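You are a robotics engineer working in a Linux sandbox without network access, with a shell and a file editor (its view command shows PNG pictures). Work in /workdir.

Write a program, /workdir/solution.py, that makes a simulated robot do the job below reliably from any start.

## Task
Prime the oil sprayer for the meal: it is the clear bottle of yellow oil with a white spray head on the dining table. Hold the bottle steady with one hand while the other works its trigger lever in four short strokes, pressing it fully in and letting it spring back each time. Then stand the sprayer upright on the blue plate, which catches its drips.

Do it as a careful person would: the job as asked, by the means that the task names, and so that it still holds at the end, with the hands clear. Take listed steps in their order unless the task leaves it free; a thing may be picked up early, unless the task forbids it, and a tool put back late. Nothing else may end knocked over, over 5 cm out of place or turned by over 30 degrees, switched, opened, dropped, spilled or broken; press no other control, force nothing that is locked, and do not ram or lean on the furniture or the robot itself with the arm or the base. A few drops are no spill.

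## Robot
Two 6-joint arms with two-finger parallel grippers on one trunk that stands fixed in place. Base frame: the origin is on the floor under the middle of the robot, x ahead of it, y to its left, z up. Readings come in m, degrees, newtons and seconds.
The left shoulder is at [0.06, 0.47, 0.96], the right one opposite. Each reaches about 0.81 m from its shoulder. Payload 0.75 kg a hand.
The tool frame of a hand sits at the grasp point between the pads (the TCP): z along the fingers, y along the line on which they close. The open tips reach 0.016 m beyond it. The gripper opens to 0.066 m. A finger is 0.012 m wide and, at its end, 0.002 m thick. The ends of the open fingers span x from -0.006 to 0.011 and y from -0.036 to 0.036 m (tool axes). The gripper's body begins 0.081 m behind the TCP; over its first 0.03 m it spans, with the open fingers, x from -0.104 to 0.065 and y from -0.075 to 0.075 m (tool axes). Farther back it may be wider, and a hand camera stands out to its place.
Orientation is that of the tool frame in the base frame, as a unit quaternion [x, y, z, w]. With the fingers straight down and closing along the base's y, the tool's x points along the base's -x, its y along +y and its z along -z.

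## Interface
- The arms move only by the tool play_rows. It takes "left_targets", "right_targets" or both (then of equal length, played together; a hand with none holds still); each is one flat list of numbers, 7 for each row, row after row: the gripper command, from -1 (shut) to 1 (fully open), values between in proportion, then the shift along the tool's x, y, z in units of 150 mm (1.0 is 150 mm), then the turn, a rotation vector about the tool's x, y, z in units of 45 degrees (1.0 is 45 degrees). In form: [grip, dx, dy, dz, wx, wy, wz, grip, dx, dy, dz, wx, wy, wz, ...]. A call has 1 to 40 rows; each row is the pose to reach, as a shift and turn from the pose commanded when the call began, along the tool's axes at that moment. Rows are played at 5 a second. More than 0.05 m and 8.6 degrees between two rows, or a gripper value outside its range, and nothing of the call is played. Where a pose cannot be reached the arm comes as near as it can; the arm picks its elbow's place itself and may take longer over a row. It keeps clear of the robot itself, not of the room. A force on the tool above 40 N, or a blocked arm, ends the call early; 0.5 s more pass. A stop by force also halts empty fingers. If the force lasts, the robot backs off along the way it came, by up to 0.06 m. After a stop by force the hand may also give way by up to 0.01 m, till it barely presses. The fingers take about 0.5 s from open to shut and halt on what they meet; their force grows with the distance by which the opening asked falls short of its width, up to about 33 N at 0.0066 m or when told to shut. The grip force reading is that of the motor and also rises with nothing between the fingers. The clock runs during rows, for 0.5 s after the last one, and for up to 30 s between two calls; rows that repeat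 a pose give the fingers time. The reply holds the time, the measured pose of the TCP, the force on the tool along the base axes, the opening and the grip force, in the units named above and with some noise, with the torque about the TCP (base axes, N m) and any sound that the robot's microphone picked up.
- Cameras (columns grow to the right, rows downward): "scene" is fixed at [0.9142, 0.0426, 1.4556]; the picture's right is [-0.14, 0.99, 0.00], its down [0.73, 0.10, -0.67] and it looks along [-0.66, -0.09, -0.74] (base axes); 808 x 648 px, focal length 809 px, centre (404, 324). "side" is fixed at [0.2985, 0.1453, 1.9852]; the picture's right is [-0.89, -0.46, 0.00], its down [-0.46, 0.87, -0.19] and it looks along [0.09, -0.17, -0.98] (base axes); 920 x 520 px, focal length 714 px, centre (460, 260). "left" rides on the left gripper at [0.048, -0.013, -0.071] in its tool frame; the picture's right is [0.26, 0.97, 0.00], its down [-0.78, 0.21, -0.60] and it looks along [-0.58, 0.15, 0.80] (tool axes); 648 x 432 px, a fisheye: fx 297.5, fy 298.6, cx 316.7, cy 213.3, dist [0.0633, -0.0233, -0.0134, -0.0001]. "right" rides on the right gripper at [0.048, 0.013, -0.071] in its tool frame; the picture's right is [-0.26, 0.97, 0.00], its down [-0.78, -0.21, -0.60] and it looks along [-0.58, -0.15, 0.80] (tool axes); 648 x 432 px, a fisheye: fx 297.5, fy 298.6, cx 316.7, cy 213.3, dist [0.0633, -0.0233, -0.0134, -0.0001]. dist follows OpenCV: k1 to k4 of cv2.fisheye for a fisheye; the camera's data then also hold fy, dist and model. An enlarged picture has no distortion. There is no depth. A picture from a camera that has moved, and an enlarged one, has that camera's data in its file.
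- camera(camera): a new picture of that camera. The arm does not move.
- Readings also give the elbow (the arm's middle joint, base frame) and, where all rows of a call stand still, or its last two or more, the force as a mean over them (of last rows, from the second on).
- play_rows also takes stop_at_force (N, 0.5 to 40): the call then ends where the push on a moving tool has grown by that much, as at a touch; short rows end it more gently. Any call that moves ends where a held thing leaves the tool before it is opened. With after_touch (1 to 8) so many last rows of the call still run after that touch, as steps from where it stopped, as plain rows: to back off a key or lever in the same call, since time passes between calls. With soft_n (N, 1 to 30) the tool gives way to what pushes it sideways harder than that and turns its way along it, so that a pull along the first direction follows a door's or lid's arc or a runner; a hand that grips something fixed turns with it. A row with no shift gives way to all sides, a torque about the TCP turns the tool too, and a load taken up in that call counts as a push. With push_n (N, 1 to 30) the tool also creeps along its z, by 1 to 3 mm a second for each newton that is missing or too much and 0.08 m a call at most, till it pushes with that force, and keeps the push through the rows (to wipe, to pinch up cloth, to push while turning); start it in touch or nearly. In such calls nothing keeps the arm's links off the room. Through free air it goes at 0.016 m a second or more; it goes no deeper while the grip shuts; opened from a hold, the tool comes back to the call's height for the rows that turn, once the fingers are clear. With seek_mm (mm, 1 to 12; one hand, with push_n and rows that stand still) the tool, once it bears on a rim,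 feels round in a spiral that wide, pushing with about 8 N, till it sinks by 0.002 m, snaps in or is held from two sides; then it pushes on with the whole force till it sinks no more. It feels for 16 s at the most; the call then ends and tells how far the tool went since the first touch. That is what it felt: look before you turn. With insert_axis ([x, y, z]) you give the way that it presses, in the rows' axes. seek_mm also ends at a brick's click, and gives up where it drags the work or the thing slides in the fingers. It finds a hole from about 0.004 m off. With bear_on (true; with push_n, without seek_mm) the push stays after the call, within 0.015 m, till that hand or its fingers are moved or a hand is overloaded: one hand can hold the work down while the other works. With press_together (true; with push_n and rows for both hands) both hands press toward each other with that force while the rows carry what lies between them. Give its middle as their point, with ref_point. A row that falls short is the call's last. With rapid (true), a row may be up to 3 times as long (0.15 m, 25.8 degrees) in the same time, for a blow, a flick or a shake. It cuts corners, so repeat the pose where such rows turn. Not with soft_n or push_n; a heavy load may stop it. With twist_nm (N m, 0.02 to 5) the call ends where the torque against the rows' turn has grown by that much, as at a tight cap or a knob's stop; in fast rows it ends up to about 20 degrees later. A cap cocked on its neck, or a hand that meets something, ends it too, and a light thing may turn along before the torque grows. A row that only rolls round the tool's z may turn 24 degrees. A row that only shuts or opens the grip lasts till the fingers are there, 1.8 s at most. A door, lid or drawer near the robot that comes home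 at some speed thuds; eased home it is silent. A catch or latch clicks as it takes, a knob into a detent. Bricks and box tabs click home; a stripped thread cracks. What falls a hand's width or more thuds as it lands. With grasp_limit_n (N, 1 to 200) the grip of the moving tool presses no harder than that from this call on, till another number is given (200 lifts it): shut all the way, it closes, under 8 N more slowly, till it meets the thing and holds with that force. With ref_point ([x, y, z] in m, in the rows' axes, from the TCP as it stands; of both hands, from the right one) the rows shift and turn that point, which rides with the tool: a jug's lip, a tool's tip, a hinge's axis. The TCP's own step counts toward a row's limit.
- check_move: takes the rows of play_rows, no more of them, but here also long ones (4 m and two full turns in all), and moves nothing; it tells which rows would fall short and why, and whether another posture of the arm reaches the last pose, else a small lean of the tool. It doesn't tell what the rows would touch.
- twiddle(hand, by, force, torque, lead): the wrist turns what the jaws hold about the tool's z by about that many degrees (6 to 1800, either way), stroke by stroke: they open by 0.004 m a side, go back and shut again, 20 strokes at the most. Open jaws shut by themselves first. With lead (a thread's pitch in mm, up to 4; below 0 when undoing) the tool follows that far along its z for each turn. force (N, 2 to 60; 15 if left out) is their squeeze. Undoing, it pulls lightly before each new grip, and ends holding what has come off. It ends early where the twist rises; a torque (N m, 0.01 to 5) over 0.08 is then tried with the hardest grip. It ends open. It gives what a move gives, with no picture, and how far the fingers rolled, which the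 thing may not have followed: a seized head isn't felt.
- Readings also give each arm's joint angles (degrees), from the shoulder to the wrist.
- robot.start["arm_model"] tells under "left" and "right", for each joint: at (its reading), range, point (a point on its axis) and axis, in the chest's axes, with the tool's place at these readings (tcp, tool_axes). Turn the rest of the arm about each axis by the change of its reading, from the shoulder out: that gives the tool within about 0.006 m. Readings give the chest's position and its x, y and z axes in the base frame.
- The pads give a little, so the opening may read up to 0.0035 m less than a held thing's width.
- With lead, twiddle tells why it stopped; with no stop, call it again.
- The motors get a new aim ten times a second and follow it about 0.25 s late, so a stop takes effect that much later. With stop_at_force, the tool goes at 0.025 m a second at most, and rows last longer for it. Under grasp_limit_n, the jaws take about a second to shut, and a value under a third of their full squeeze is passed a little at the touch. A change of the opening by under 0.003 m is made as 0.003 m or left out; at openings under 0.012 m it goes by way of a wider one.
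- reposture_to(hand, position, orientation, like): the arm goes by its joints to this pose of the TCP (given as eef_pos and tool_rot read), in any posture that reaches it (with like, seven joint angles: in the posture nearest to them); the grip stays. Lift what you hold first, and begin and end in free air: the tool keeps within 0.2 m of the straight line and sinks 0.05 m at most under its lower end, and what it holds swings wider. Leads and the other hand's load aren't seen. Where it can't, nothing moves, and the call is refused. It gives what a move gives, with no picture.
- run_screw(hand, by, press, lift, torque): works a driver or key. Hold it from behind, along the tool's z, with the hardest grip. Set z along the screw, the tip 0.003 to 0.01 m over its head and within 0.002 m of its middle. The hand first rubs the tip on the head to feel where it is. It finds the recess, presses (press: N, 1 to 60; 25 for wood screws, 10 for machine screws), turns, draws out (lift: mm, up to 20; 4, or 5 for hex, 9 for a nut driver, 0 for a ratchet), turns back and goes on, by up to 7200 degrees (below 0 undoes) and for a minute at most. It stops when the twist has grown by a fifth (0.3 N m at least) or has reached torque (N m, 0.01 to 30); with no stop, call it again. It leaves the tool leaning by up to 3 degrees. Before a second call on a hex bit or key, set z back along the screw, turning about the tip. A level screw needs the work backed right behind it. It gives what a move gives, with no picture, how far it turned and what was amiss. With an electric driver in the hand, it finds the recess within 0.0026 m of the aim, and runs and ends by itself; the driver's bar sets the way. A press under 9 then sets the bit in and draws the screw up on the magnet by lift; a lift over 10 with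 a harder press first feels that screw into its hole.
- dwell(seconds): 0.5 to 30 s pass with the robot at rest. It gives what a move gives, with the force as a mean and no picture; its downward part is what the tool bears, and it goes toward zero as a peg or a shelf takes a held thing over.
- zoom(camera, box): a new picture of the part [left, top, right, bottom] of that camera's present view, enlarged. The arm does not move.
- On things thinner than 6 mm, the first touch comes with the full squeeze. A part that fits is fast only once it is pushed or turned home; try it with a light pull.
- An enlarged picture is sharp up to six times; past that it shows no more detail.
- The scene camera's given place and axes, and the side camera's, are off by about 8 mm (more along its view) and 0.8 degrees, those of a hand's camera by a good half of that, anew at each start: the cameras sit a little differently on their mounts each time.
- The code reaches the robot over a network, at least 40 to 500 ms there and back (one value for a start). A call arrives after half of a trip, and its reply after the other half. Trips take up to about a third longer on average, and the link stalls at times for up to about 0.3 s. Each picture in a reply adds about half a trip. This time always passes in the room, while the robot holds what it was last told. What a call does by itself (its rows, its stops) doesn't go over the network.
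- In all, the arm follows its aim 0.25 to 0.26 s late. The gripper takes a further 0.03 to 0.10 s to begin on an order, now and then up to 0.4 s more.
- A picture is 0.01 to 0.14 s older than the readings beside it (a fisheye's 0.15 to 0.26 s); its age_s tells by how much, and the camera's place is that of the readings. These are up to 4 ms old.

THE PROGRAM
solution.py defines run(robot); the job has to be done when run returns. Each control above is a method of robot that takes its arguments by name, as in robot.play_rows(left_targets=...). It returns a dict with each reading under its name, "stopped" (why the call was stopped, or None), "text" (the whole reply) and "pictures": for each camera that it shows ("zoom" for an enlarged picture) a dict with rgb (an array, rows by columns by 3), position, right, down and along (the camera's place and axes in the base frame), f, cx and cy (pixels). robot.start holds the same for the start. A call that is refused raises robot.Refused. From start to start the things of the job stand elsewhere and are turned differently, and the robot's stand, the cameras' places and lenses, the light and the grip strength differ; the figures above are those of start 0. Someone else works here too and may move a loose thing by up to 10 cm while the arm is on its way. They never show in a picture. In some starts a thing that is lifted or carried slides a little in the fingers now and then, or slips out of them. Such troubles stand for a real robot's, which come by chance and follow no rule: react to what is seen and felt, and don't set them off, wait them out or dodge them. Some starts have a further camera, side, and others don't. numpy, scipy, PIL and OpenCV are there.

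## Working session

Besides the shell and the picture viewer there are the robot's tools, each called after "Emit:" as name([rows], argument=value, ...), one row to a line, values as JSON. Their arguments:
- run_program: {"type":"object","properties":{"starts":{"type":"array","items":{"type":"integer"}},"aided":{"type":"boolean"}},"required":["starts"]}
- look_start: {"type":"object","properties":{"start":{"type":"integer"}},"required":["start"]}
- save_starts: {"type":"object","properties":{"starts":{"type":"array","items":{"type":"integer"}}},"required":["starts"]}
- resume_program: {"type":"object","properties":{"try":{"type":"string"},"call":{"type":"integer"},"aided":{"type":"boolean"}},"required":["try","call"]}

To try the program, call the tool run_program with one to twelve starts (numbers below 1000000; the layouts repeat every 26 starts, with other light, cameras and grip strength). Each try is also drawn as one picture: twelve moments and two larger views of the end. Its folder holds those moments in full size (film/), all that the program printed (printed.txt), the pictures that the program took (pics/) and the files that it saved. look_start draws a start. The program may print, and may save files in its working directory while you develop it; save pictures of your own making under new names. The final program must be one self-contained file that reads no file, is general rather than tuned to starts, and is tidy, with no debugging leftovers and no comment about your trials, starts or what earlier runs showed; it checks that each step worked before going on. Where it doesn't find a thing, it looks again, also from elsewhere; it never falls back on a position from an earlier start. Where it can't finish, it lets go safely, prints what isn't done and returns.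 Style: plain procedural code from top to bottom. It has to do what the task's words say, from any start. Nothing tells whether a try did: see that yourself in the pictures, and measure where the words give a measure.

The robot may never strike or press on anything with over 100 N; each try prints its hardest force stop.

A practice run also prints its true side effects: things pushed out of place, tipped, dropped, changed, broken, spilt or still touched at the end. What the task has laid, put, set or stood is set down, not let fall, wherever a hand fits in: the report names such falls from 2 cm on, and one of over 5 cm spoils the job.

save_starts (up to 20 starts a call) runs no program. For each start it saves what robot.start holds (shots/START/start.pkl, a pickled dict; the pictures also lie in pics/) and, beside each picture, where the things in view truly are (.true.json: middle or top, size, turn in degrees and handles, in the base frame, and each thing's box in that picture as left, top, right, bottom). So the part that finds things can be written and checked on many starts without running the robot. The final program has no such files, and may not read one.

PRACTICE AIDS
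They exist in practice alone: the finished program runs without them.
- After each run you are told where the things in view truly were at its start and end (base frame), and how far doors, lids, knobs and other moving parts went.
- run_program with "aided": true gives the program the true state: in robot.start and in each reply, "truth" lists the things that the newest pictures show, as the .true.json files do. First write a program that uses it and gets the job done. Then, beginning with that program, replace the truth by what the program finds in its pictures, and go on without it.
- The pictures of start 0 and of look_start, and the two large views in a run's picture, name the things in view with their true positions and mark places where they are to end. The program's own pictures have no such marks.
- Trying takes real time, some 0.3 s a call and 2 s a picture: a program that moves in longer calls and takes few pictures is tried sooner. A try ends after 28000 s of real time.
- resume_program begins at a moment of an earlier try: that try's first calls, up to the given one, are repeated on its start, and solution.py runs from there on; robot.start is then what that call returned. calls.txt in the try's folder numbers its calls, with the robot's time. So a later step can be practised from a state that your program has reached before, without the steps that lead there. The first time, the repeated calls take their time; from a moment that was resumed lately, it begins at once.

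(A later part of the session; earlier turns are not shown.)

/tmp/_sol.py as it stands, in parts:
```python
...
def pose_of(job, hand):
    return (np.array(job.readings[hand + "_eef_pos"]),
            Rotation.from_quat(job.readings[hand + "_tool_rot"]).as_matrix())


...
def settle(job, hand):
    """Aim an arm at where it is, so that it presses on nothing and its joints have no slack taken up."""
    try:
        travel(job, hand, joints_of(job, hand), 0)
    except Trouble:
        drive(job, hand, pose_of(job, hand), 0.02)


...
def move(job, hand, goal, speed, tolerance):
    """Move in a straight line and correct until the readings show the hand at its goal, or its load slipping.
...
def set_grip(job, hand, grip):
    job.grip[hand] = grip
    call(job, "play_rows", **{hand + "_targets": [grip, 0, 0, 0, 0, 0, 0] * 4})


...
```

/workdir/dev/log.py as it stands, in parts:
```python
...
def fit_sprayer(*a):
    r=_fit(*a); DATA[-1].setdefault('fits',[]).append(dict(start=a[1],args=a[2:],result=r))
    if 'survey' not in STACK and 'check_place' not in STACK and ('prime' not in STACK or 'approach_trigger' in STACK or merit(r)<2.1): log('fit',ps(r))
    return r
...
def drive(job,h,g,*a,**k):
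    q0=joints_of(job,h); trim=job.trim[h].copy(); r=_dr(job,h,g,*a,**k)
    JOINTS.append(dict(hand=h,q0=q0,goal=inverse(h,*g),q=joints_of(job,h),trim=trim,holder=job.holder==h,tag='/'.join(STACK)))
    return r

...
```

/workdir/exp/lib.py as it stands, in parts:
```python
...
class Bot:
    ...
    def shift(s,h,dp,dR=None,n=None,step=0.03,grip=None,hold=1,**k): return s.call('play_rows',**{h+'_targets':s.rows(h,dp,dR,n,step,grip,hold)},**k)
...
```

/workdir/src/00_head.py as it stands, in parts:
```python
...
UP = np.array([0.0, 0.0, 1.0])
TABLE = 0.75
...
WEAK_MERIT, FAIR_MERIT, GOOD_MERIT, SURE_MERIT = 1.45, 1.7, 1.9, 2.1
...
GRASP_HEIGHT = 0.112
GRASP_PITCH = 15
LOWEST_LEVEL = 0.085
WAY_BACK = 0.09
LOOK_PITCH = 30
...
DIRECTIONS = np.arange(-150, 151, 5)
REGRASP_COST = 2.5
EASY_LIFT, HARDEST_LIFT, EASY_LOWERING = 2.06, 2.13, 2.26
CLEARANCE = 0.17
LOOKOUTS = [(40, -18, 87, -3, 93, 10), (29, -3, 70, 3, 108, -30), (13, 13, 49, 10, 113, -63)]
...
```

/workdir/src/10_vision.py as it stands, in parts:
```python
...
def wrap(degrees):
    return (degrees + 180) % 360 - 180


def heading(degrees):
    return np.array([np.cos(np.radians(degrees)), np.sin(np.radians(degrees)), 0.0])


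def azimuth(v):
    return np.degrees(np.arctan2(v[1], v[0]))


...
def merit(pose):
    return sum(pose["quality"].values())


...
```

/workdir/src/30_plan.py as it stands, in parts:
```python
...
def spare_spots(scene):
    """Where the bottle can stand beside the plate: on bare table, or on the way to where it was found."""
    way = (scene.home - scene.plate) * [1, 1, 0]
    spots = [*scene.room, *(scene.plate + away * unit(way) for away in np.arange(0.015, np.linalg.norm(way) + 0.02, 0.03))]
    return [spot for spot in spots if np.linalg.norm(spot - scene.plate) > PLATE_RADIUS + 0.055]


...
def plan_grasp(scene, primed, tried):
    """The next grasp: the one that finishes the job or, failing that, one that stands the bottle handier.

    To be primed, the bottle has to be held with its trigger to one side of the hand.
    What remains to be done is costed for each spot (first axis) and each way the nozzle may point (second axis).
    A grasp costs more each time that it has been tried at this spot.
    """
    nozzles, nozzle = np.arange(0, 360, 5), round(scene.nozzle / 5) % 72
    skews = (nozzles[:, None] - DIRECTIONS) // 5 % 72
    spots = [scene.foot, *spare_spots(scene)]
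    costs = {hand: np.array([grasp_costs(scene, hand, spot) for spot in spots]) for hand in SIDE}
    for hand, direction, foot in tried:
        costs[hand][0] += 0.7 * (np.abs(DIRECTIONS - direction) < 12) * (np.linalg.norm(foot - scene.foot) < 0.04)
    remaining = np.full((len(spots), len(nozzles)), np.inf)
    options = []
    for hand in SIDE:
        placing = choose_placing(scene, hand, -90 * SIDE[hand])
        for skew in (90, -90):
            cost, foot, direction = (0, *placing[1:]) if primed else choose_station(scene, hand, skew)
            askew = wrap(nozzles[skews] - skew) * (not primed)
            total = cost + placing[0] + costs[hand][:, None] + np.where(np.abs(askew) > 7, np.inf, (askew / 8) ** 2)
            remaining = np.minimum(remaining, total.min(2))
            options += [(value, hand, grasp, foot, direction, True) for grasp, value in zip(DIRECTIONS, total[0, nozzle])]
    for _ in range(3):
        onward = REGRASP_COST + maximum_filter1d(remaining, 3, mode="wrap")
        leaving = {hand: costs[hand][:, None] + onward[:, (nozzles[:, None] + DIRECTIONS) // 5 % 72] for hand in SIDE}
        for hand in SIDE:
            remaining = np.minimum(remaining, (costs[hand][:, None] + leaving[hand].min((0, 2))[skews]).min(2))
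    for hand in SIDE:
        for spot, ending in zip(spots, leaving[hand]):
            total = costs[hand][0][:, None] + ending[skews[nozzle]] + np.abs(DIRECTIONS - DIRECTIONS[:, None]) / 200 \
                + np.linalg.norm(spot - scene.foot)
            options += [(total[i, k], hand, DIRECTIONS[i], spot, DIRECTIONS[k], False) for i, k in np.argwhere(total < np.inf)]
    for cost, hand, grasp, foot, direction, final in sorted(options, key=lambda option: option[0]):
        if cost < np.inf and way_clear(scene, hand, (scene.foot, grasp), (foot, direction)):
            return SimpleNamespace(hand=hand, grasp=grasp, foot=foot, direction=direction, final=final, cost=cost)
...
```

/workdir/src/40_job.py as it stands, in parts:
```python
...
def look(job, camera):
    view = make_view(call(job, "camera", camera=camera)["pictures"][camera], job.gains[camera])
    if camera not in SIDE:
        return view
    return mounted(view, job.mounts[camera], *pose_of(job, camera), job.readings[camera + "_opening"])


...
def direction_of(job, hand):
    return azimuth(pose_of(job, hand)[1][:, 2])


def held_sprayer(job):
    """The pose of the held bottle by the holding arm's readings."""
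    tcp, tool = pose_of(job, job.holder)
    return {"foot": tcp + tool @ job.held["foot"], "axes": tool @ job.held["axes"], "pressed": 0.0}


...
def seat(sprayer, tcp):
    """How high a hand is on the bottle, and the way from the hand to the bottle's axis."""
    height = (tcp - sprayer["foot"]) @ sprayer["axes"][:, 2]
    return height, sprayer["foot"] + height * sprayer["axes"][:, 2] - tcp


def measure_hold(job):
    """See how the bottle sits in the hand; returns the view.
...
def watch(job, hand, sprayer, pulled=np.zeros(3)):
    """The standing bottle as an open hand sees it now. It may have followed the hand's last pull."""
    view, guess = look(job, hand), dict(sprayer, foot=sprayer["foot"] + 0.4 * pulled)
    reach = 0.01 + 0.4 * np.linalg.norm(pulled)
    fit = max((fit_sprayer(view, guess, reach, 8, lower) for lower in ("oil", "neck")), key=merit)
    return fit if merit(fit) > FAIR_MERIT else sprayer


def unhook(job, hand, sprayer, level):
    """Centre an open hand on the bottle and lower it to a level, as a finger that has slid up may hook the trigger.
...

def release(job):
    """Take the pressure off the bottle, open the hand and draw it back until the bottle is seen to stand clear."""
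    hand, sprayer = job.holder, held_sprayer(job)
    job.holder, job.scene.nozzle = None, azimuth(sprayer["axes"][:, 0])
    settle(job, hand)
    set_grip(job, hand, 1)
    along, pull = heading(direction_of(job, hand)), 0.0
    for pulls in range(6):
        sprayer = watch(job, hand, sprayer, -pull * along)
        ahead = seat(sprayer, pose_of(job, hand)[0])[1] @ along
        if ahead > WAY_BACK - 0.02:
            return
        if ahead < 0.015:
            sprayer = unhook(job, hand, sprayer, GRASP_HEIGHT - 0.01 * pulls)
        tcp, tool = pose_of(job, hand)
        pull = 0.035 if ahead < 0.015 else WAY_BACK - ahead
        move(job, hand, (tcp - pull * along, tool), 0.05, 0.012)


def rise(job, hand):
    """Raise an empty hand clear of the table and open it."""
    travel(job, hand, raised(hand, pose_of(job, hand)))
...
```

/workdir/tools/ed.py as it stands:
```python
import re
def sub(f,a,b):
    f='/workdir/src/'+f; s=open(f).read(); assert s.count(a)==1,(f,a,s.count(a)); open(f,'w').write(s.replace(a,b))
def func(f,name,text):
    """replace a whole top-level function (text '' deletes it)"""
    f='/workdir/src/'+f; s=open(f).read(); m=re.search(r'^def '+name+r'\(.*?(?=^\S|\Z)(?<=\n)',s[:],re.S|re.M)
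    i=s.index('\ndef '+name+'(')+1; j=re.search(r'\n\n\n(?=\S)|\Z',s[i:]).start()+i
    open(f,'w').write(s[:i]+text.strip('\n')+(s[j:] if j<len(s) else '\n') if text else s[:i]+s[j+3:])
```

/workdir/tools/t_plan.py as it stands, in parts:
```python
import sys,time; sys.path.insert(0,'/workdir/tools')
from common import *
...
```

```bash
cd /workdir && cat > /tmp/e.py <<'EOF'
import sys; sys.path.insert(0,'/workdir/tools')
from ed import *
func('40_job.py','watch','''def watch(job, hand, sprayer, pulled=(0, 0, 0)):
    """The standing bottle as an open hand sees it now. It may have followed the hand's last pull."""
    view, guess = look(job, hand), dict(sprayer, foot=sprayer["foot"] + np.multiply(pulled, 0.4))
    reach = 0.01 + 0.4 * np.linalg.norm(pulled)
    fit = max((fit_sprayer(view, guess, reach, 8, lower) for lower in ("oil", "neck")), key=merit)
    return fit if merit(fit) > WEAK_MERIT else sprayer


def centre(job, hand, sprayer):
    """Centre an open hand on the bottle, which may have settled against a finger."""
    for _ in range(3):
        tcp, tool = pose_of(job, hand)
        aside = seat(sprayer, tcp)[1] @ tool[:, 1]
        if abs(aside) < 0.0015:
            break
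        drive(job, hand, (tcp + np.clip(aside, -0.005, 0.005) * tool[:, 1], tool), 0.02)
        sprayer = watch(job, hand, sprayer)
    return sprayer
''')
func('40_job.py','unhook','''def unhook(job, hand, sprayer):
    """Lower an open hand that has caught the trigger. Where it meets the top of the glass, it backs off."""
    for _ in range(6):
        sprayer = centre(job, hand, sprayer)
        tcp, tool = pose_of(job, hand)
        if min(seat(sprayer, tcp)[0], tcp[2] - TABLE - job.shift[2]) < GRASP_HEIGHT - 0.008:
            break
        drive(job, hand, (tcp - 0.015 * UP, tool), 0.02)
        reached = pose_of(job, hand)[0]
        if tcp[2] - reached[2] < 0.009:
            drive(job, hand, (reached + 0.006 * UP, tool), 0.02)
        sprayer = watch(job, hand, sprayer)
    return sprayer
''')
func('40_job.py','release','''def release(job):
    """Take the pressure off the bottle, open the hand and draw it back until the bottle is seen to stand clear."""
    with suppress(Trouble):
        measure_hold(job)
    hand, sprayer = job.holder, held_sprayer(job)
    job.holder, job.scene.nozzle = None, azimuth(sprayer["axes"][:, 0])
    settle(job, hand)
    set_grip(job, hand, 1)
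    sprayer = centre(job, hand, watch(job, hand, sprayer))
    along = heading(direction_of(job, hand))
    pull = -WAY_BACK / 3 * along
    for _ in range(7):
        tcp, tool = pose_of(job, hand)
        ahead = seat(sprayer, tcp)[1] @ along
        if ahead > WAY_BACK - 0.02:
            return
        move(job, hand, (tcp + pull, tool), 0.05, 0.012)
        sprayer = watch(job, hand, sprayer, pull)
        if seat(sprayer, pose_of(job, hand)[0])[1] @ along < ahead + 0.012:
            sprayer = unhook(job, hand, sprayer)
''')
sub('00_head.py','LOWEST_LEVEL = 0.085\n','')
sub('00_head.py','REGRASP_COST = 2.5\n','REGRASP_COST = 2.5\nSNAG_COST = 1.5\n')
sub('30_plan.py','''    spots = [scene.foot, *spare_spots(scene)]
    costs = {hand''','''    snags = SNAG_COST * (np.abs(np.abs(wrap(nozzles[skews])) - 130) < 23)
    spots = [scene.foot, *spare_spots(scene)]
    costs = {hand''')
sub('30_plan.py','''            total = cost + placing[0] + costs[hand][:, None] + np.where(np.abs(askew) > 7, np.inf, (askew / 8) ** 2)
''','''            total = cost + placing[0] + costs[hand][:, None] + snags \\
                + np.where(np.abs(askew) > 7, np.inf, (askew / 8) ** 2)
''')
sub('30_plan.py','''(costs[hand][:, None] + leaving[hand].min((0, 2))[skews]).min(2))''','''(costs[hand][:, None] + snags + leaving[hand].min((0, 2))[skews]).min(2))''')
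sub('30_plan.py','''            total = costs[hand][0][:, None] + ending[skews[nozzle]] + np.abs(DIRECTIONS - DIRECTIONS[:, None]) / 200 \\
                + np.linalg.norm(spot - scene.foot)
''','''            total = (costs[hand][0] + snags[nozzle])[:, None] + ending[skews[nozzle]] \\
                + np.abs(DIRECTIONS - DIRECTIONS[:, None]) / 200 + np.linalg.norm(spot - scene.foot)
''')
sub('30_plan.py','''    A grasp costs more each time that it has been tried at this spot.
''','''    A grasp costs more if it has the trigger over a finger, and more each time that it has been tried at this spot.
''')
EOF
python /tmp/e.py; cat tools/t_plan.py
```

```text
import sys,time; sys.path.insert(0,'/workdir/tools')
from common import *
from multiprocessing import Pool
S=load_src(); SC=pickle.load(open('/workdir/exp/scenes.pkl','rb'))
def one(i):
    s,T=load_start(i); f,nz=true_foot(T); pl=SC[i]['plate']
    sc=S.SimpleNamespace(nozzle=nz,home=SC[i]['foot'],**SC[i]); line=f'{i:2d} {sc.foot[:2].round(2)} P{pl[:2].round(2)} n{len(S.spare_spots(sc))}'; t0=time.time()
    B=lambda h,f,d:S.burden(h,S.hold_pose(f,d))
    for step in range(4):
        p=S.plan_grasp(sc,False,[])
        line+=f" | {p.hand[0]} {p.grasp}>{p.direction:.0f} {'PLATE' if np.allclose(p.foot,pl) else p.foot[:2].round(2)} c{p.cost:.1f} B{B(p.hand,sc.foot,p.grasp):.2f}>{B(p.hand,p.foot,p.direction):.2f}"
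        if p.final:
            c,_,d=S.choose_placing(sc,p.hand,p.direction); line+=f" put {d} B{B(p.hand,pl,d):.2f}"; break
        sc.foot=p.foot; sc.nozzle+=p.direction-p.grasp
    return line+f' {(time.time()-t0)/(step+1):.0f}s'
with Pool(2) as p: print('\n'.join(p.map(one,range(26))))
```

```bash
cd /workdir; ls; ls bak; wc -l src/*; cat tools/build.sh; cat tools/t_plan.py; ls runs | tail -5
```

```text
__pycache__
bak
dev
exp
log.txt
pics
runs
shots
solution.py
src
start0
tools
10_vision_ctx5a.py
solution_run037.py
src_ctx10_start
src_ctx11_start
src_ctx4
src_ctx6_start
src_ctx7_start
src_ctx8_start
src_ctx9_start
src_run034
src_run036
src_run039
src_run041
src_run042
   80 src/00_head.py
  519 src/10_vision.py
  197 src/20_motion.py
  143 src/30_plan.py
  571 src/40_job.py
 1510 total
#!/bin/bash
cd /workdir; cat src/*.py "$@" > solution.py; python3 -m py_compile solution.py && wc -l solution.py
import sys,time; sys.path.insert(0,'/workdir/tools')
from common import *
from multiprocessing import Pool
S=load_src(); SC=pickle.load(open('/workdir/exp/scenes.pkl','rb'))
def one(i):
    s,T=load_start(i); f,nz=true_foot(T); pl=SC[i]['plate']
    sc=S.SimpleNamespace(nozzle=nz,home=SC[i]['foot'],**SC[i]); line=f'{i:2d} {sc.foot[:2].round(2)} P{pl[:2].round(2)} n{len(S.spare_spots(sc))}'; t0=time.time()
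    B=lambda h,f,d:S.burden(h,S.hold_pose(f,d))
    for step in range(4):
        p=S.plan_grasp(sc,False,[])
        line+=f" | {p.hand[0]} {p.grasp}>{p.direction:.0f} {'PLATE' if np.allclose(p.foot,pl) else p.foot[:2].round(2)} c{p.cost:.1f} B{B(p.hand,sc.foot,p.grasp):.2f}>{B(p.hand,p.foot,p.direction):.2f}"
        if p.final:
            c,_,d=S.choose_placing(sc,p.hand,p.direction); line+=f" put {d} B{B(p.hand,pl,d):.2f}"; break
        sc.foot=p.foot; sc.nozzle+=p.direction-p.grasp
    return line+f' {(time.time()-t0)/(step+1):.0f}s'
with Pool(2) as p: print('\n'.join(p.map(one,range(26))))
046_start0
046_start13
046_start17
046_start25
046_start6
```

```bash
cd /workdir; sed -n 1,520p src/40_job.py
```

```text
# ---------------------------------------------------------------- surveying the table

def look(job, camera):
    view = make_view(call(job, "camera", camera=camera)["pictures"][camera], job.gains[camera])
    if camera not in SIDE:
        return view
    return mounted(view, job.mounts[camera], *pose_of(job, camera), job.readings[camera + "_opening"])


def park(job, hand, lookout):
    joints = lookout * MIRROR[hand]
    if np.linalg.norm(pose_error(job, hand, forward(hand, joints))) > 0.05:
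        travel(job, hand, joints)


def slide_to_level(view, foot, level):
    """Where a bottle's foot is, given its height: one picture tells little of its distance."""
    ray = foot - view["eye"]
    return foot + ray * (level - foot[2]) / ray[2]


def survey(job):
    """Find the sprayer, its nozzle, the plate and the obstacles, looking from more places if need be.

    A hand's camera is centimetres off from afar, so all views are shifted to agree on the sprayer's place,
    with the scene camera if it sees it. Returns None if the sprayer or the plate is not in sight.
    """
    sightings = []
    for lookout in LOOKOUTS:
        for hand in ("right", "left"):
            park(job, hand, lookout)
        for camera in ("scene", "right", "left"):
            view = look(job, camera)
            fit = search_sprayer(view, TABLE, 2 + 5 * (camera in SIDE))
            if fit:
                sightings.append(SimpleNamespace(view=view, fit=fit, fixed=camera == "scene",
                                                 foot=slide_to_level(view, fit["foot"], TABLE)))
        if not sightings:
            continue
        clearest = max(sightings, key=lambda seen: merit(seen.fit))
        agreeing = [seen for seen in sightings if np.linalg.norm(seen.foot - clearest.foot) < 0.11]
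        agreeing.sort(key=lambda seen: (seen.fixed, merit(seen.fit)), reverse=True)
        views = [dict(seen.view, eye=seen.view["eye"] + agreeing[0].foot - seen.foot) for seen in agreeing]
        plate = next((middle for middle in map(search_plate, views) if middle is not None), None)
        scores = sum(nozzle_scores(seen.view, seen.fit) for seen in agreeing)
        if job.scene:
            scores += nozzle_guess(job.scene.nozzle, 15)
        nozzle = NOZZLE_ANGLES[scores.argmax()]
        lead = scores.max() - scores[np.abs(wrap(NOZZLE_ANGLES - nozzle)) > 30].max()
        sure = agreeing[0].fixed and (lead > 2 or job.strokes == STROKES)
        if plate is not None and (sure or lookout is LOOKOUTS[-1]):
            foot = agreeing[0].foot
            if np.linalg.norm(foot - plate) < 0.07:
                foot = slide_to_level(views[0], foot, TABLE + PLATE_FLOOR)
            return SimpleNamespace(foot=foot, nozzle=nozzle, plate=plate, fixed=agreeing[0].fixed,
                                   home=job.scene.home if job.scene else foot, room=search_room(views, foot, plate),
                                   obstacles=np.concatenate([search_obstacles(view, foot, plate) for view in views]))
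    return None


# ---------------------------------------------------------------- holding the bottle

def direction_of(job, hand):
    return azimuth(pose_of(job, hand)[1][:, 2])


def held_sprayer(job):
    """The pose of the held bottle by the holding arm's readings."""
    tcp, tool = pose_of(job, job.holder)
    return {"foot": tcp + tool @ job.held["foot"], "axes": tool @ job.held["axes"], "pressed": 0.0}


def held_foot(job):
    """Where the held bottle's foot is in the survey's frame."""
    return held_sprayer(job)["foot"] - job.shift


def held_skew(job):
    """The angle from the holding hand's direction to the nozzle."""
    return wrap(azimuth(held_sprayer(job)["axes"][:, 0]) - direction_of(job, job.holder))


def round_glass(job):
    """Whether the holding fingers are as far apart as the glass is wide."""
    return abs(job.readings[job.holder + "_opening"] - HELD_OPENING) < 0.005


def remember_hold(job, sprayer):
    tcp, tool = pose_of(job, job.holder)
    job.held = {"foot": (sprayer["foot"] - tcp) @ tool, "axes": tool.T @ sprayer["axes"]}


def seat(sprayer, tcp):
    """How high a hand is on the bottle, and the way from the hand to the bottle's axis."""
    height = (tcp - sprayer["foot"]) @ sprayer["axes"][:, 2]
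    return height, sprayer["foot"] + height * sprayer["axes"][:, 2] - tcp


def measure_hold(job):
    """See how the bottle sits in the hand; returns the view.

    A fit counts only if it has the bottle between the fingers at a height where it is as wide as their opening.
    """
    view, expected = look(job, job.holder), held_sprayer(job)
    (tcp, tool), axis = pose_of(job, job.holder), expected["axes"][:, 2]
    opening = job.readings[job.holder + "_opening"]
    low, high = GLASS_GRIPS if opening > HELD_OPENING - 0.007 else NECK_GRIPS
    if seat(expected, tcp)[0] < low:
        expected["foot"] = tcp - (low + 0.012) * axis
        remember_hold(job, expected)

    def worth(fit):
        height, offset = seat(fit, tcp)
        possible = low < height < high and np.linalg.norm(offset) < 0.025 and abs(offset @ tool[:, 1]) < 0.006
        return possible * merit(fit) - 0.5 * np.linalg.norm(fit["axes"][:, 2] - axis)

    sprayer = fit_sprayer(view, expected, (0.01, 0.01, 0.03), 14)
    if worth(sprayer) < FAIR_MERIT or not round_glass(job):
        slid = dict(expected, foot=tcp - (high - 0.022) * axis)
        fits = [fit_sprayer(view, slid, (0.015, 0.015, 0.022), 22, lower) for lower in ("oil", "neck")]
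        sprayer = max([sprayer, *fits], key=lambda fit: worth(fit) + 0.15 * (fit is sprayer))
    if worth(sprayer) < WEAK_MERIT - 0.05 or opening < HEAD_RADIUS:
        raise Trouble("the bottle is not seen between the fingers")
    remember_hold(job, sprayer)
    return view


def grip_is_firm(job):
    """Whether the bottle still sits where the fingers closed on it."""
    axis = job.held["axes"][:, 2]
    return (round_glass(job) and np.linalg.norm(job.held["foot"] + GRASP_HEIGHT * axis) < 0.012
            and axis @ aim(0, GRASP_PITCH)[2] > np.cos(np.radians(12)))


def has_moved(job):
    """Whether the scene camera now sees the sprayer somewhere else than it did in the survey."""
    view = look(job, "scene")
    fit = job.scene.fixed and search_sprayer(view, TABLE, 2)
    return bool(fit) and np.linalg.norm(slide_to_level(view, fit["foot"], job.scene.foot[2]) - job.scene.foot) > 0.025


def grasp(job, hand, direction):
    """Close a hand round the glass, steering by its own camera. The open fingers clear it by 3 mm."""
    sprayer = upright(job.scene.foot, job.scene.nozzle)
    descend(job, hand, backed_off(hold_pose(sprayer["foot"], direction), 0.02))
    if has_moved(job):
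        raise Trouble("the sprayer has been moved")
    standoff, scores = LOOK_DISTANCE, nozzle_guess(job.scene.nozzle, 10)
    for _ in range(10):
        view = look(job, hand)
        sprayer = fit_sprayer(view, sprayer, 0.008 + 2.6 * standoff ** 2, 4 + 20 * standoff)
        if merit(sprayer) < (GOOD_MERIT if standoff else WEAK_MERIT):
            raise Trouble("the sprayer is not where it was")
        scores += nozzle_scores(view, sprayer)
        if standoff == LOOK_DISTANCE:
            sprayer["foot"][2] = max(sprayer["foot"][2], TABLE - 0.01)
        lean = spin(np.cross(UP, sprayer["axes"][:, 2]))
        place, attitude = hold_pose(np.zeros(3), direction, standoff)
        offset = pose_error(job, hand, (sprayer["foot"] + lean @ place, attitude))[0] @ attitude
        if standoff > 0.05 or (np.abs(offset) < [0.005, 0.0015 if standoff else 0.004, 0.005]).all():
            if not standoff:
                break
            standoff = next(nearer for nearer in (0.08, 0.033, 0.0) if nearer < standoff)
        place, attitude = hold_pose(np.zeros(3), direction, standoff)
        goal = sprayer["foot"] + lean @ place, lean @ attitude
        drive(job, hand, goal, 0.04 + standoff / 2)
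        move(job, hand, goal, 0.04, 0.004)
    else:
        raise Trouble("the fingers do not get round the bottle")
    set_grip(job, hand, -1)
    job.holder = hand
    job.shift = sprayer["foot"] - job.scene.foot
    job.plumb = sprayer["axes"][:, 2], direction
    remember_hold(job, pointed(sprayer, NOZZLE_ANGLES[scores.argmax()]))
    measure_hold(job)
    if not grip_is_firm(job):
        raise Trouble("the bottle sits badly between the fingers")


def carry_pose(job, foot, direction):
    """The tool pose that has the held bottle upright, with its foot at a place of the survey's frame.

    What stood upright at the grasp leans a little by the arm's readings; part of that error turns with the hand.
    """
    attitude, (plumb, grasped) = aim(direction, GRASP_PITCH), job.plumb
    plumb = unit(plumb + turn("z", direction - grasped) @ plumb)
    attitude = spin(np.cross(attitude @ job.held["axes"][:, 2], plumb)) @ attitude
    return foot + job.shift - attitude @ job.held["foot"], attitude


def can_stand(job, shift=0):
    """Whether there is level ground under the held bottle, or so far beside it, and not the rim of the plate."""
    return not 0.035 < np.linalg.norm(on_table(held_foot(job) + shift) - job.scene.plate) < PLATE_RADIUS + 0.04


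def draw_in(job):
    """Slide a bottle that stands too far out to be lifted a little way toward the shoulder."""
    hand = job.holder
    for _ in range(4):
        inward = -0.015 * heading(joints_of(job, hand)[0])
        if not (overburdened(job, hand) and can_stand(job, inward) and grip_is_firm(job)):
            return
        tcp, tool = pose_of(job, hand)
        drive(job, hand, (tcp + inward + 0.002 * UP, tool), 0.03)
        measure_hold(job)


def carry(job, foot, direction):
    """Lift the bottle and take it over a spot in short legs, checking the hold after each."""
    hand = job.holder
    start, facing = on_table(held_foot(job)), direction_of(job, hand)
    legs = int(np.ceil(max(np.linalg.norm(foot - start) / LEG, abs(direction - facing) / 30, 1)))
    aloft = held_foot(job)[2] > TABLE + HOVER / 2
    for part in np.linspace(0, 1, legs + 1)[int(aloft):]:
        waypoint = start + part * (foot - start)
        crossing = part < 1 and 0.035 < np.linalg.norm(waypoint - job.scene.plate) < PLATE_RADIUS + 0.07
        waypoint[2] = TABLE + HOVER + 0.007 * crossing
        for _ in range(3):
            move(job, hand, carry_pose(job, waypoint, facing + part * (direction - facing)), 0.06, 0.005)
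            measure_hold(job)
            if not grip_is_firm(job) and can_stand(job):
                raise Trouble("the bottle has slid in the fingers")
            if held_foot(job)[2] > TABLE + HOVER - 0.01:
                break
        else:
            raise Trouble("the bottle does not stay up")


def sight_held(job):
    """For each view, its line of sight and how far the held bottle is seen from its supposed place beside the plate.

    The scene camera also tells of the plate's place when the holding hand hides the bottle.
    """
    hand, foot = OTHER[job.holder], held_foot(job)
    sights = {}
    for camera, lookout in [("scene", LOOKOUTS[0])] + [(hand, lookout) for lookout in LOOKOUTS]:
        park(job, hand, lookout)
        view = look(job, camera)
        plate, fit = search_plate(view), search_sprayer(view, foot[2], 5 + 5 * (camera in SIDE))
        found = fit and np.linalg.norm(fit["foot"] - foot) < 0.12
        if plate is not None and (found or (camera == "scene" and job.scene.fixed)):
            seen = slide_to_level(view, fit["foot"], foot[2]) if found else foot
            sights[camera] = unit(seen - view["eye"]), (seen - plate) - (foot - job.scene.plate)
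        if hand in sights:
            break
    return sights.values()


def check_place(job):
    """Correct the supposed places of the held bottle and the plate by a look; returns by how much.

    A view counts only across its line of sight, and the arm's readings count as much as a view.
    What all views put down as too far off for an error of these readings is a move of the plate.
    """
    sights = sight_held(job)
    least = min((miss for _, miss in sights), key=np.linalg.norm, default=np.zeros(3))
    if np.linalg.norm(least) > 0.04:
        job.scene.plate = job.scene.plate - least
        return np.linalg.norm(least)
    weight, pull = np.eye(3), np.zeros(3)
    for ray, miss in sights:
        across = np.eye(3) - np.outer(ray, ray)
        weight, pull = weight + across, pull + across @ miss
    drift = np.linalg.solve(weight, pull) * [1, 1, 0]
    job.shift = job.shift - drift
    return np.linalg.norm(drift)


def bring(job, choose, tolerance):
    """Carry the bottle to the place that choose names, until a look shows it there and the plate where it was."""
    for _ in range(4):
        cost, foot, direction = choose()
        if not np.isfinite(cost):
            raise Trouble("the holding hand does not reach the place where the bottle has to go")
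        carry(job, foot, direction)
        if check_place(job) < tolerance:
            return


def bring_over_plate(job):
    bring(job, lambda: choose_placing(job.scene, job.holder, direction_of(job, job.holder)), 0.015)


def straighten(job):
    """Turn the hand so that a bottle that has tipped between the pads hangs upright again."""
    hand = job.holder
    for _ in range(3):
        measure_hold(job)
        foot = held_foot(job)
        goal = carry_pose(job, np.append(foot[:2], max(foot[2], TABLE + 0.02)), direction_of(job, hand))
        if np.linalg.norm(pose_error(job, hand, goal)[1]) < np.radians(4):
            return
        move(job, hand, goal, 0.04, 0.005)


def set_down(job):
    """Lower the bottle in short steps until something bears it."""
    hand = job.holder
    goal, tool = pose_of(job, hand)
    for _ in range(18):
        before, goal = pose_of(job, hand)[0][2], goal - 0.01 * UP
        drive(job, hand, (goal, tool), 0.02)
        height = pose_of(job, hand)[0][2]
        if (before - height < 0.003 and height - goal[2] > 0.017) or job.readings[hand + "_opening"] < HEAD_RADIUS:
            return
    raise Trouble("the bottle finds nothing to stand on")


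def watch(job, hand, sprayer, pulled=(0, 0, 0)):
    """The standing bottle as an open hand sees it now. It may have followed the hand's last pull."""
    view, guess = look(job, hand), dict(sprayer, foot=sprayer["foot"] + np.multiply(pulled, 0.4))
    reach = 0.01 + 0.4 * np.linalg.norm(pulled)
    fit = max((fit_sprayer(view, guess, reach, 8, lower) for lower in ("oil", "neck")), key=merit)
    return fit if merit(fit) > WEAK_MERIT else sprayer


def centre(job, hand, sprayer):
    """Centre an open hand on the bottle, which may have settled against a finger."""
    for _ in range(3):
        tcp, tool = pose_of(job, hand)
        aside = seat(sprayer, tcp)[1] @ tool[:, 1]
        if abs(aside) < 0.0015:
            break
        drive(job, hand, (tcp + np.clip(aside, -0.005, 0.005) * tool[:, 1], tool), 0.02)
        sprayer = watch(job, hand, sprayer)
    return sprayer


def unhook(job, hand, sprayer):
    """Lower an open hand that has caught the trigger. Where it meets the top of the glass, it backs off."""
    for _ in range(6):
        sprayer = centre(job, hand, sprayer)
        tcp, tool = pose_of(job, hand)
        if min(seat(sprayer, tcp)[0], tcp[2] - TABLE - job.shift[2]) < GRASP_HEIGHT - 0.008:
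            break
        drive(job, hand, (tcp - 0.015 * UP, tool), 0.02)
        reached = pose_of(job, hand)[0]
        if tcp[2] - reached[2] < 0.009:
            drive(job, hand, (reached + 0.006 * UP, tool), 0.02)
        sprayer = watch(job, hand, sprayer)
    return sprayer


def release(job):
    """Take the pressure off the bottle, open the hand and draw it back until the bottle is seen to stand clear."""
    with suppress(Trouble):
        measure_hold(job)
    hand, sprayer = job.holder, held_sprayer(job)
    job.holder, job.scene.nozzle = None, azimuth(sprayer["axes"][:, 0])
    settle(job, hand)
    set_grip(job, hand, 1)
    sprayer = centre(job, hand, watch(job, hand, sprayer))
    along = heading(direction_of(job, hand))
    pull = -WAY_BACK / 3 * along
    for _ in range(7):
        tcp, tool = pose_of(job, hand)
        ahead = seat(sprayer, tcp)[1] @ along
        if ahead > WAY_BACK - 0.02:
            return
        move(job, hand, (tcp + pull, tool), 0.05, 0.012)
        sprayer = watch(job, hand, sprayer, pull)
        if seat(sprayer, pose_of(job, hand)[0])[1] @ along < ahead + 0.012:
            sprayer = unhook(job, hand, sprayer)


def rise(job, hand):
    """Raise an empty hand clear of the table and open it."""
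    travel(job, hand, raised(hand, pose_of(job, hand)))
    job.low[hand] = False
    if job.grip[hand] < 1:
        set_grip(job, hand, 1)


def withdraw(job, hand):
    """Draw an empty hand back along its fingers and raise it. One that has worked the trigger first steps aside."""
    tcp, tool = pose_of(job, hand)
    if job.holder:
        tcp = tcp + 0.015 * held_sprayer(job)["axes"][:, 0]
        drive(job, hand, (tcp, tool), 0.05)
    move(job, hand, (tcp - WAY_BACK * heading(direction_of(job, hand)), tool), 0.05, 0.015)
    rise(job, hand)


def let_go(job):
    """Stand the bottle on level ground, if it is held, and take both hands away from the table."""
    holder = job.holder
    for hand in SIDE:
        if job.low[hand] and hand != holder:
            withdraw(job, hand)
    if not holder:
        return
    if not can_stand(job):
        with suppress(Trouble):
            bring_over_plate(job)
    if job.readings[holder + "_opening"] > HEAD_RADIUS:
        with suppress(Trouble):
            straighten(job)
        set_down(job)
    release(job)
    rise(job, holder)


# ---------------------------------------------------------------- working the trigger

def trigger_angle(job):
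    """How far the trigger is pressed, in degrees, as the holding hand's camera sees it."""
    view = measure_hold(job)
    sprayer = fit_trigger(view, held_sprayer(job))
    if sprayer["quality"].get("trigger", 0) < 0.3:
        raise Trouble("the holding hand does not see the trigger")
    remember_hold(job, sprayer)
    return sprayer["pressed"]


def sight_trigger(job, hand, skew):
    """Bring the free hand to where its camera shows the held sprayer well; returns the sprayer as seen from there.

    If the trigger turns out to be too far for that arm, the holding hand brings it nearer.
    """
    sprayer = upright(held_foot(job), azimuth(held_sprayer(job)["axes"][:, 0]))
    descend(job, hand, backed_off(viewing_pose(hand, sprayer, skew, 0), -0.01))
    for near in range(6):
        view = look(job, hand)
        fits = [fit_sprayer(view, sprayer, 0.03 if near else 0.06, 9, lower) for lower in ("oil", "neck")]
        seen = max((refine_sprayer(view, fit, list(CUES), (0.004, 3, 1, 0.01), [4, 3, 2, 2]) for fit in fits), key=merit)
        if merit(seen) < SURE_MERIT:
            break
        surprise = trigger_tip(seen) - trigger_tip(sprayer)
        sprayer["foot"] += surprise
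        excess = stretch_of(hand, press_pose(sprayer, skew)) - LONGEST_STRETCH
        if excess > 0.003:
            nearer = -(excess + 0.005) * heading(inverse(hand, *press_pose(sprayer, skew))[0])
            carry(job, on_table(held_foot(job)) + nearer, direction_of(job, job.holder))
            sprayer["foot"] += nearer
        elif near and np.linalg.norm(surprise) < 0.012:
            return seen
        move(job, hand, viewing_pose(hand, sprayer, skew), 0.08, 0.004)
    raise Trouble("the free hand does not find the trigger")


def approach_trigger(job, hand, skew):
    """Close the free hand and line it up with the trigger; returns the pose to press from.

    The bottle hangs upright, so a lean that it seems to have is an error in the hand's readings,
    and the way to the trigger is turned back by as much.
    """
    sprayer = sight_trigger(job, hand, skew)
    way = trigger_tip(sprayer) - pose_of(job, hand)[0]
    sprayer["foot"] += spin(np.cross(sprayer["axes"][:, 2], UP)) @ way - way
    set_grip(job, hand, -1)
    move(job, hand, press_pose(sprayer, skew, 0.055), 0.08, 0.004)
    return press_pose(sprayer, skew)


def stroke(job, hand, side):
    """Press the trigger ever harder until it is seen at its stop or goes no farther, and let it spring back.

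    The pressing hand swings about its wrist while both arms brace against the force. Shoulders and elbows leave
    part of it to their friction, which keeps the force that the robot reckons from its motors under its limit.
    """
    holder, (tcp, tool) = job.holder, pose_of(job, hand)
    outward, axis = side * pose_of(job, holder)[1][:, 1], held_sprayer(job)["axes"][:, 2]
    joints = {name: joints_of(job, name) for name in SIDE}
    brace = {hand: push_lead(hand, joints[hand], -outward),
             holder: push_lead(holder, joints[holder], outward, trigger_tip(job.held))}
    now = rest = {name: joints[name] + job.lead[name] for name in SIDE}
    angles = {}
    try:
        while True:
            swung = spin(side * (READY_GAP - 0.002 + 0.0006 * job.push) / HAND * axis) @ tool
            leads = {name: job.push * brace[name] for name in SIDE}
            aims = {name: rest[name] + leads[name] - np.clip(leads[name], -UNBRACED, UNBRACED) for name in SIDE}
            aims[hand] += inverse(hand, tcp + HAND * (swung - tool)[:, 2], swung) - joints[hand]
            stopped = play(job, {name: np.linspace(now[name], aims[name], 5) for name in SIDE})
            now = {name: joints_of(job, name) + job.lead[name] for name in SIDE} if stopped else aims
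            angles[job.push] = trigger_angle(job)
            angle = max(angles.values())
            enough = next(push for push in angles if angles[push] > angle - 0.6)
            alike = [push for push in angles if push >= enough and angles[push] > angle - 1.5]
            if len(alike) > 1 and angle > TRIGGER_IN - 1.5 * (len(alike) > 2):
                job.fully_in, job.push = min(angle - 0.6, job.fully_in), enough
            last_try = stopped or job.push >= HARDEST_PUSH or not grip_is_firm(job)
            if angle > job.fully_in or (last_try and angle > TRIGGER_IN - bool(stopped)):
                job.strokes += 1
                return
            if stopped:
                return
            if last_try or (angle < TRIGGER_OUT / 2 and job.push > 12):
                raise Trouble("the trigger does not go fully in")
            job.push = min(job.push + np.clip(0.03 * job.push * (20 - angle), 2, 4.5), HARDEST_PUSH)
    finally:
        play(job, {name: np.linspace(now[name], rest[name], 5) for name in SIDE})


def prime(job):
    """Work the trigger until the sprayer has had all its strokes."""
    hand, skew = OTHER[job.holder], held_skew(job)
    place, attitude = approach_trigger(job, hand, skew)
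    place -= trigger_tip(held_sprayer(job))
    job.fully_in, job.push = TRIGGER_STOP, LIGHTEST_PUSH
    for _ in range(STROKES + 3):
        if trigger_angle(job) > TRIGGER_OUT:
            raise Trouble("the trigger has not sprung back")
        if job.strokes == STROKES:
            withdraw(job, hand)
            return
        if not grip_is_firm(job):
            raise Trouble("the bottle has slid in the fingers")
        move(job, hand, (place + trigger_tip(held_sprayer(job)), attitude), 0.08, 0.003)
        settle(job, hand)
        stroke(job, hand, np.sign(skew))
    raise Trouble("the strokes keep being stopped")


# ---------------------------------------------------------------- the job

def begin(robot):
    job = SimpleNamespace(robot=robot, readings=robot.start, scene=None, holder=None,
```

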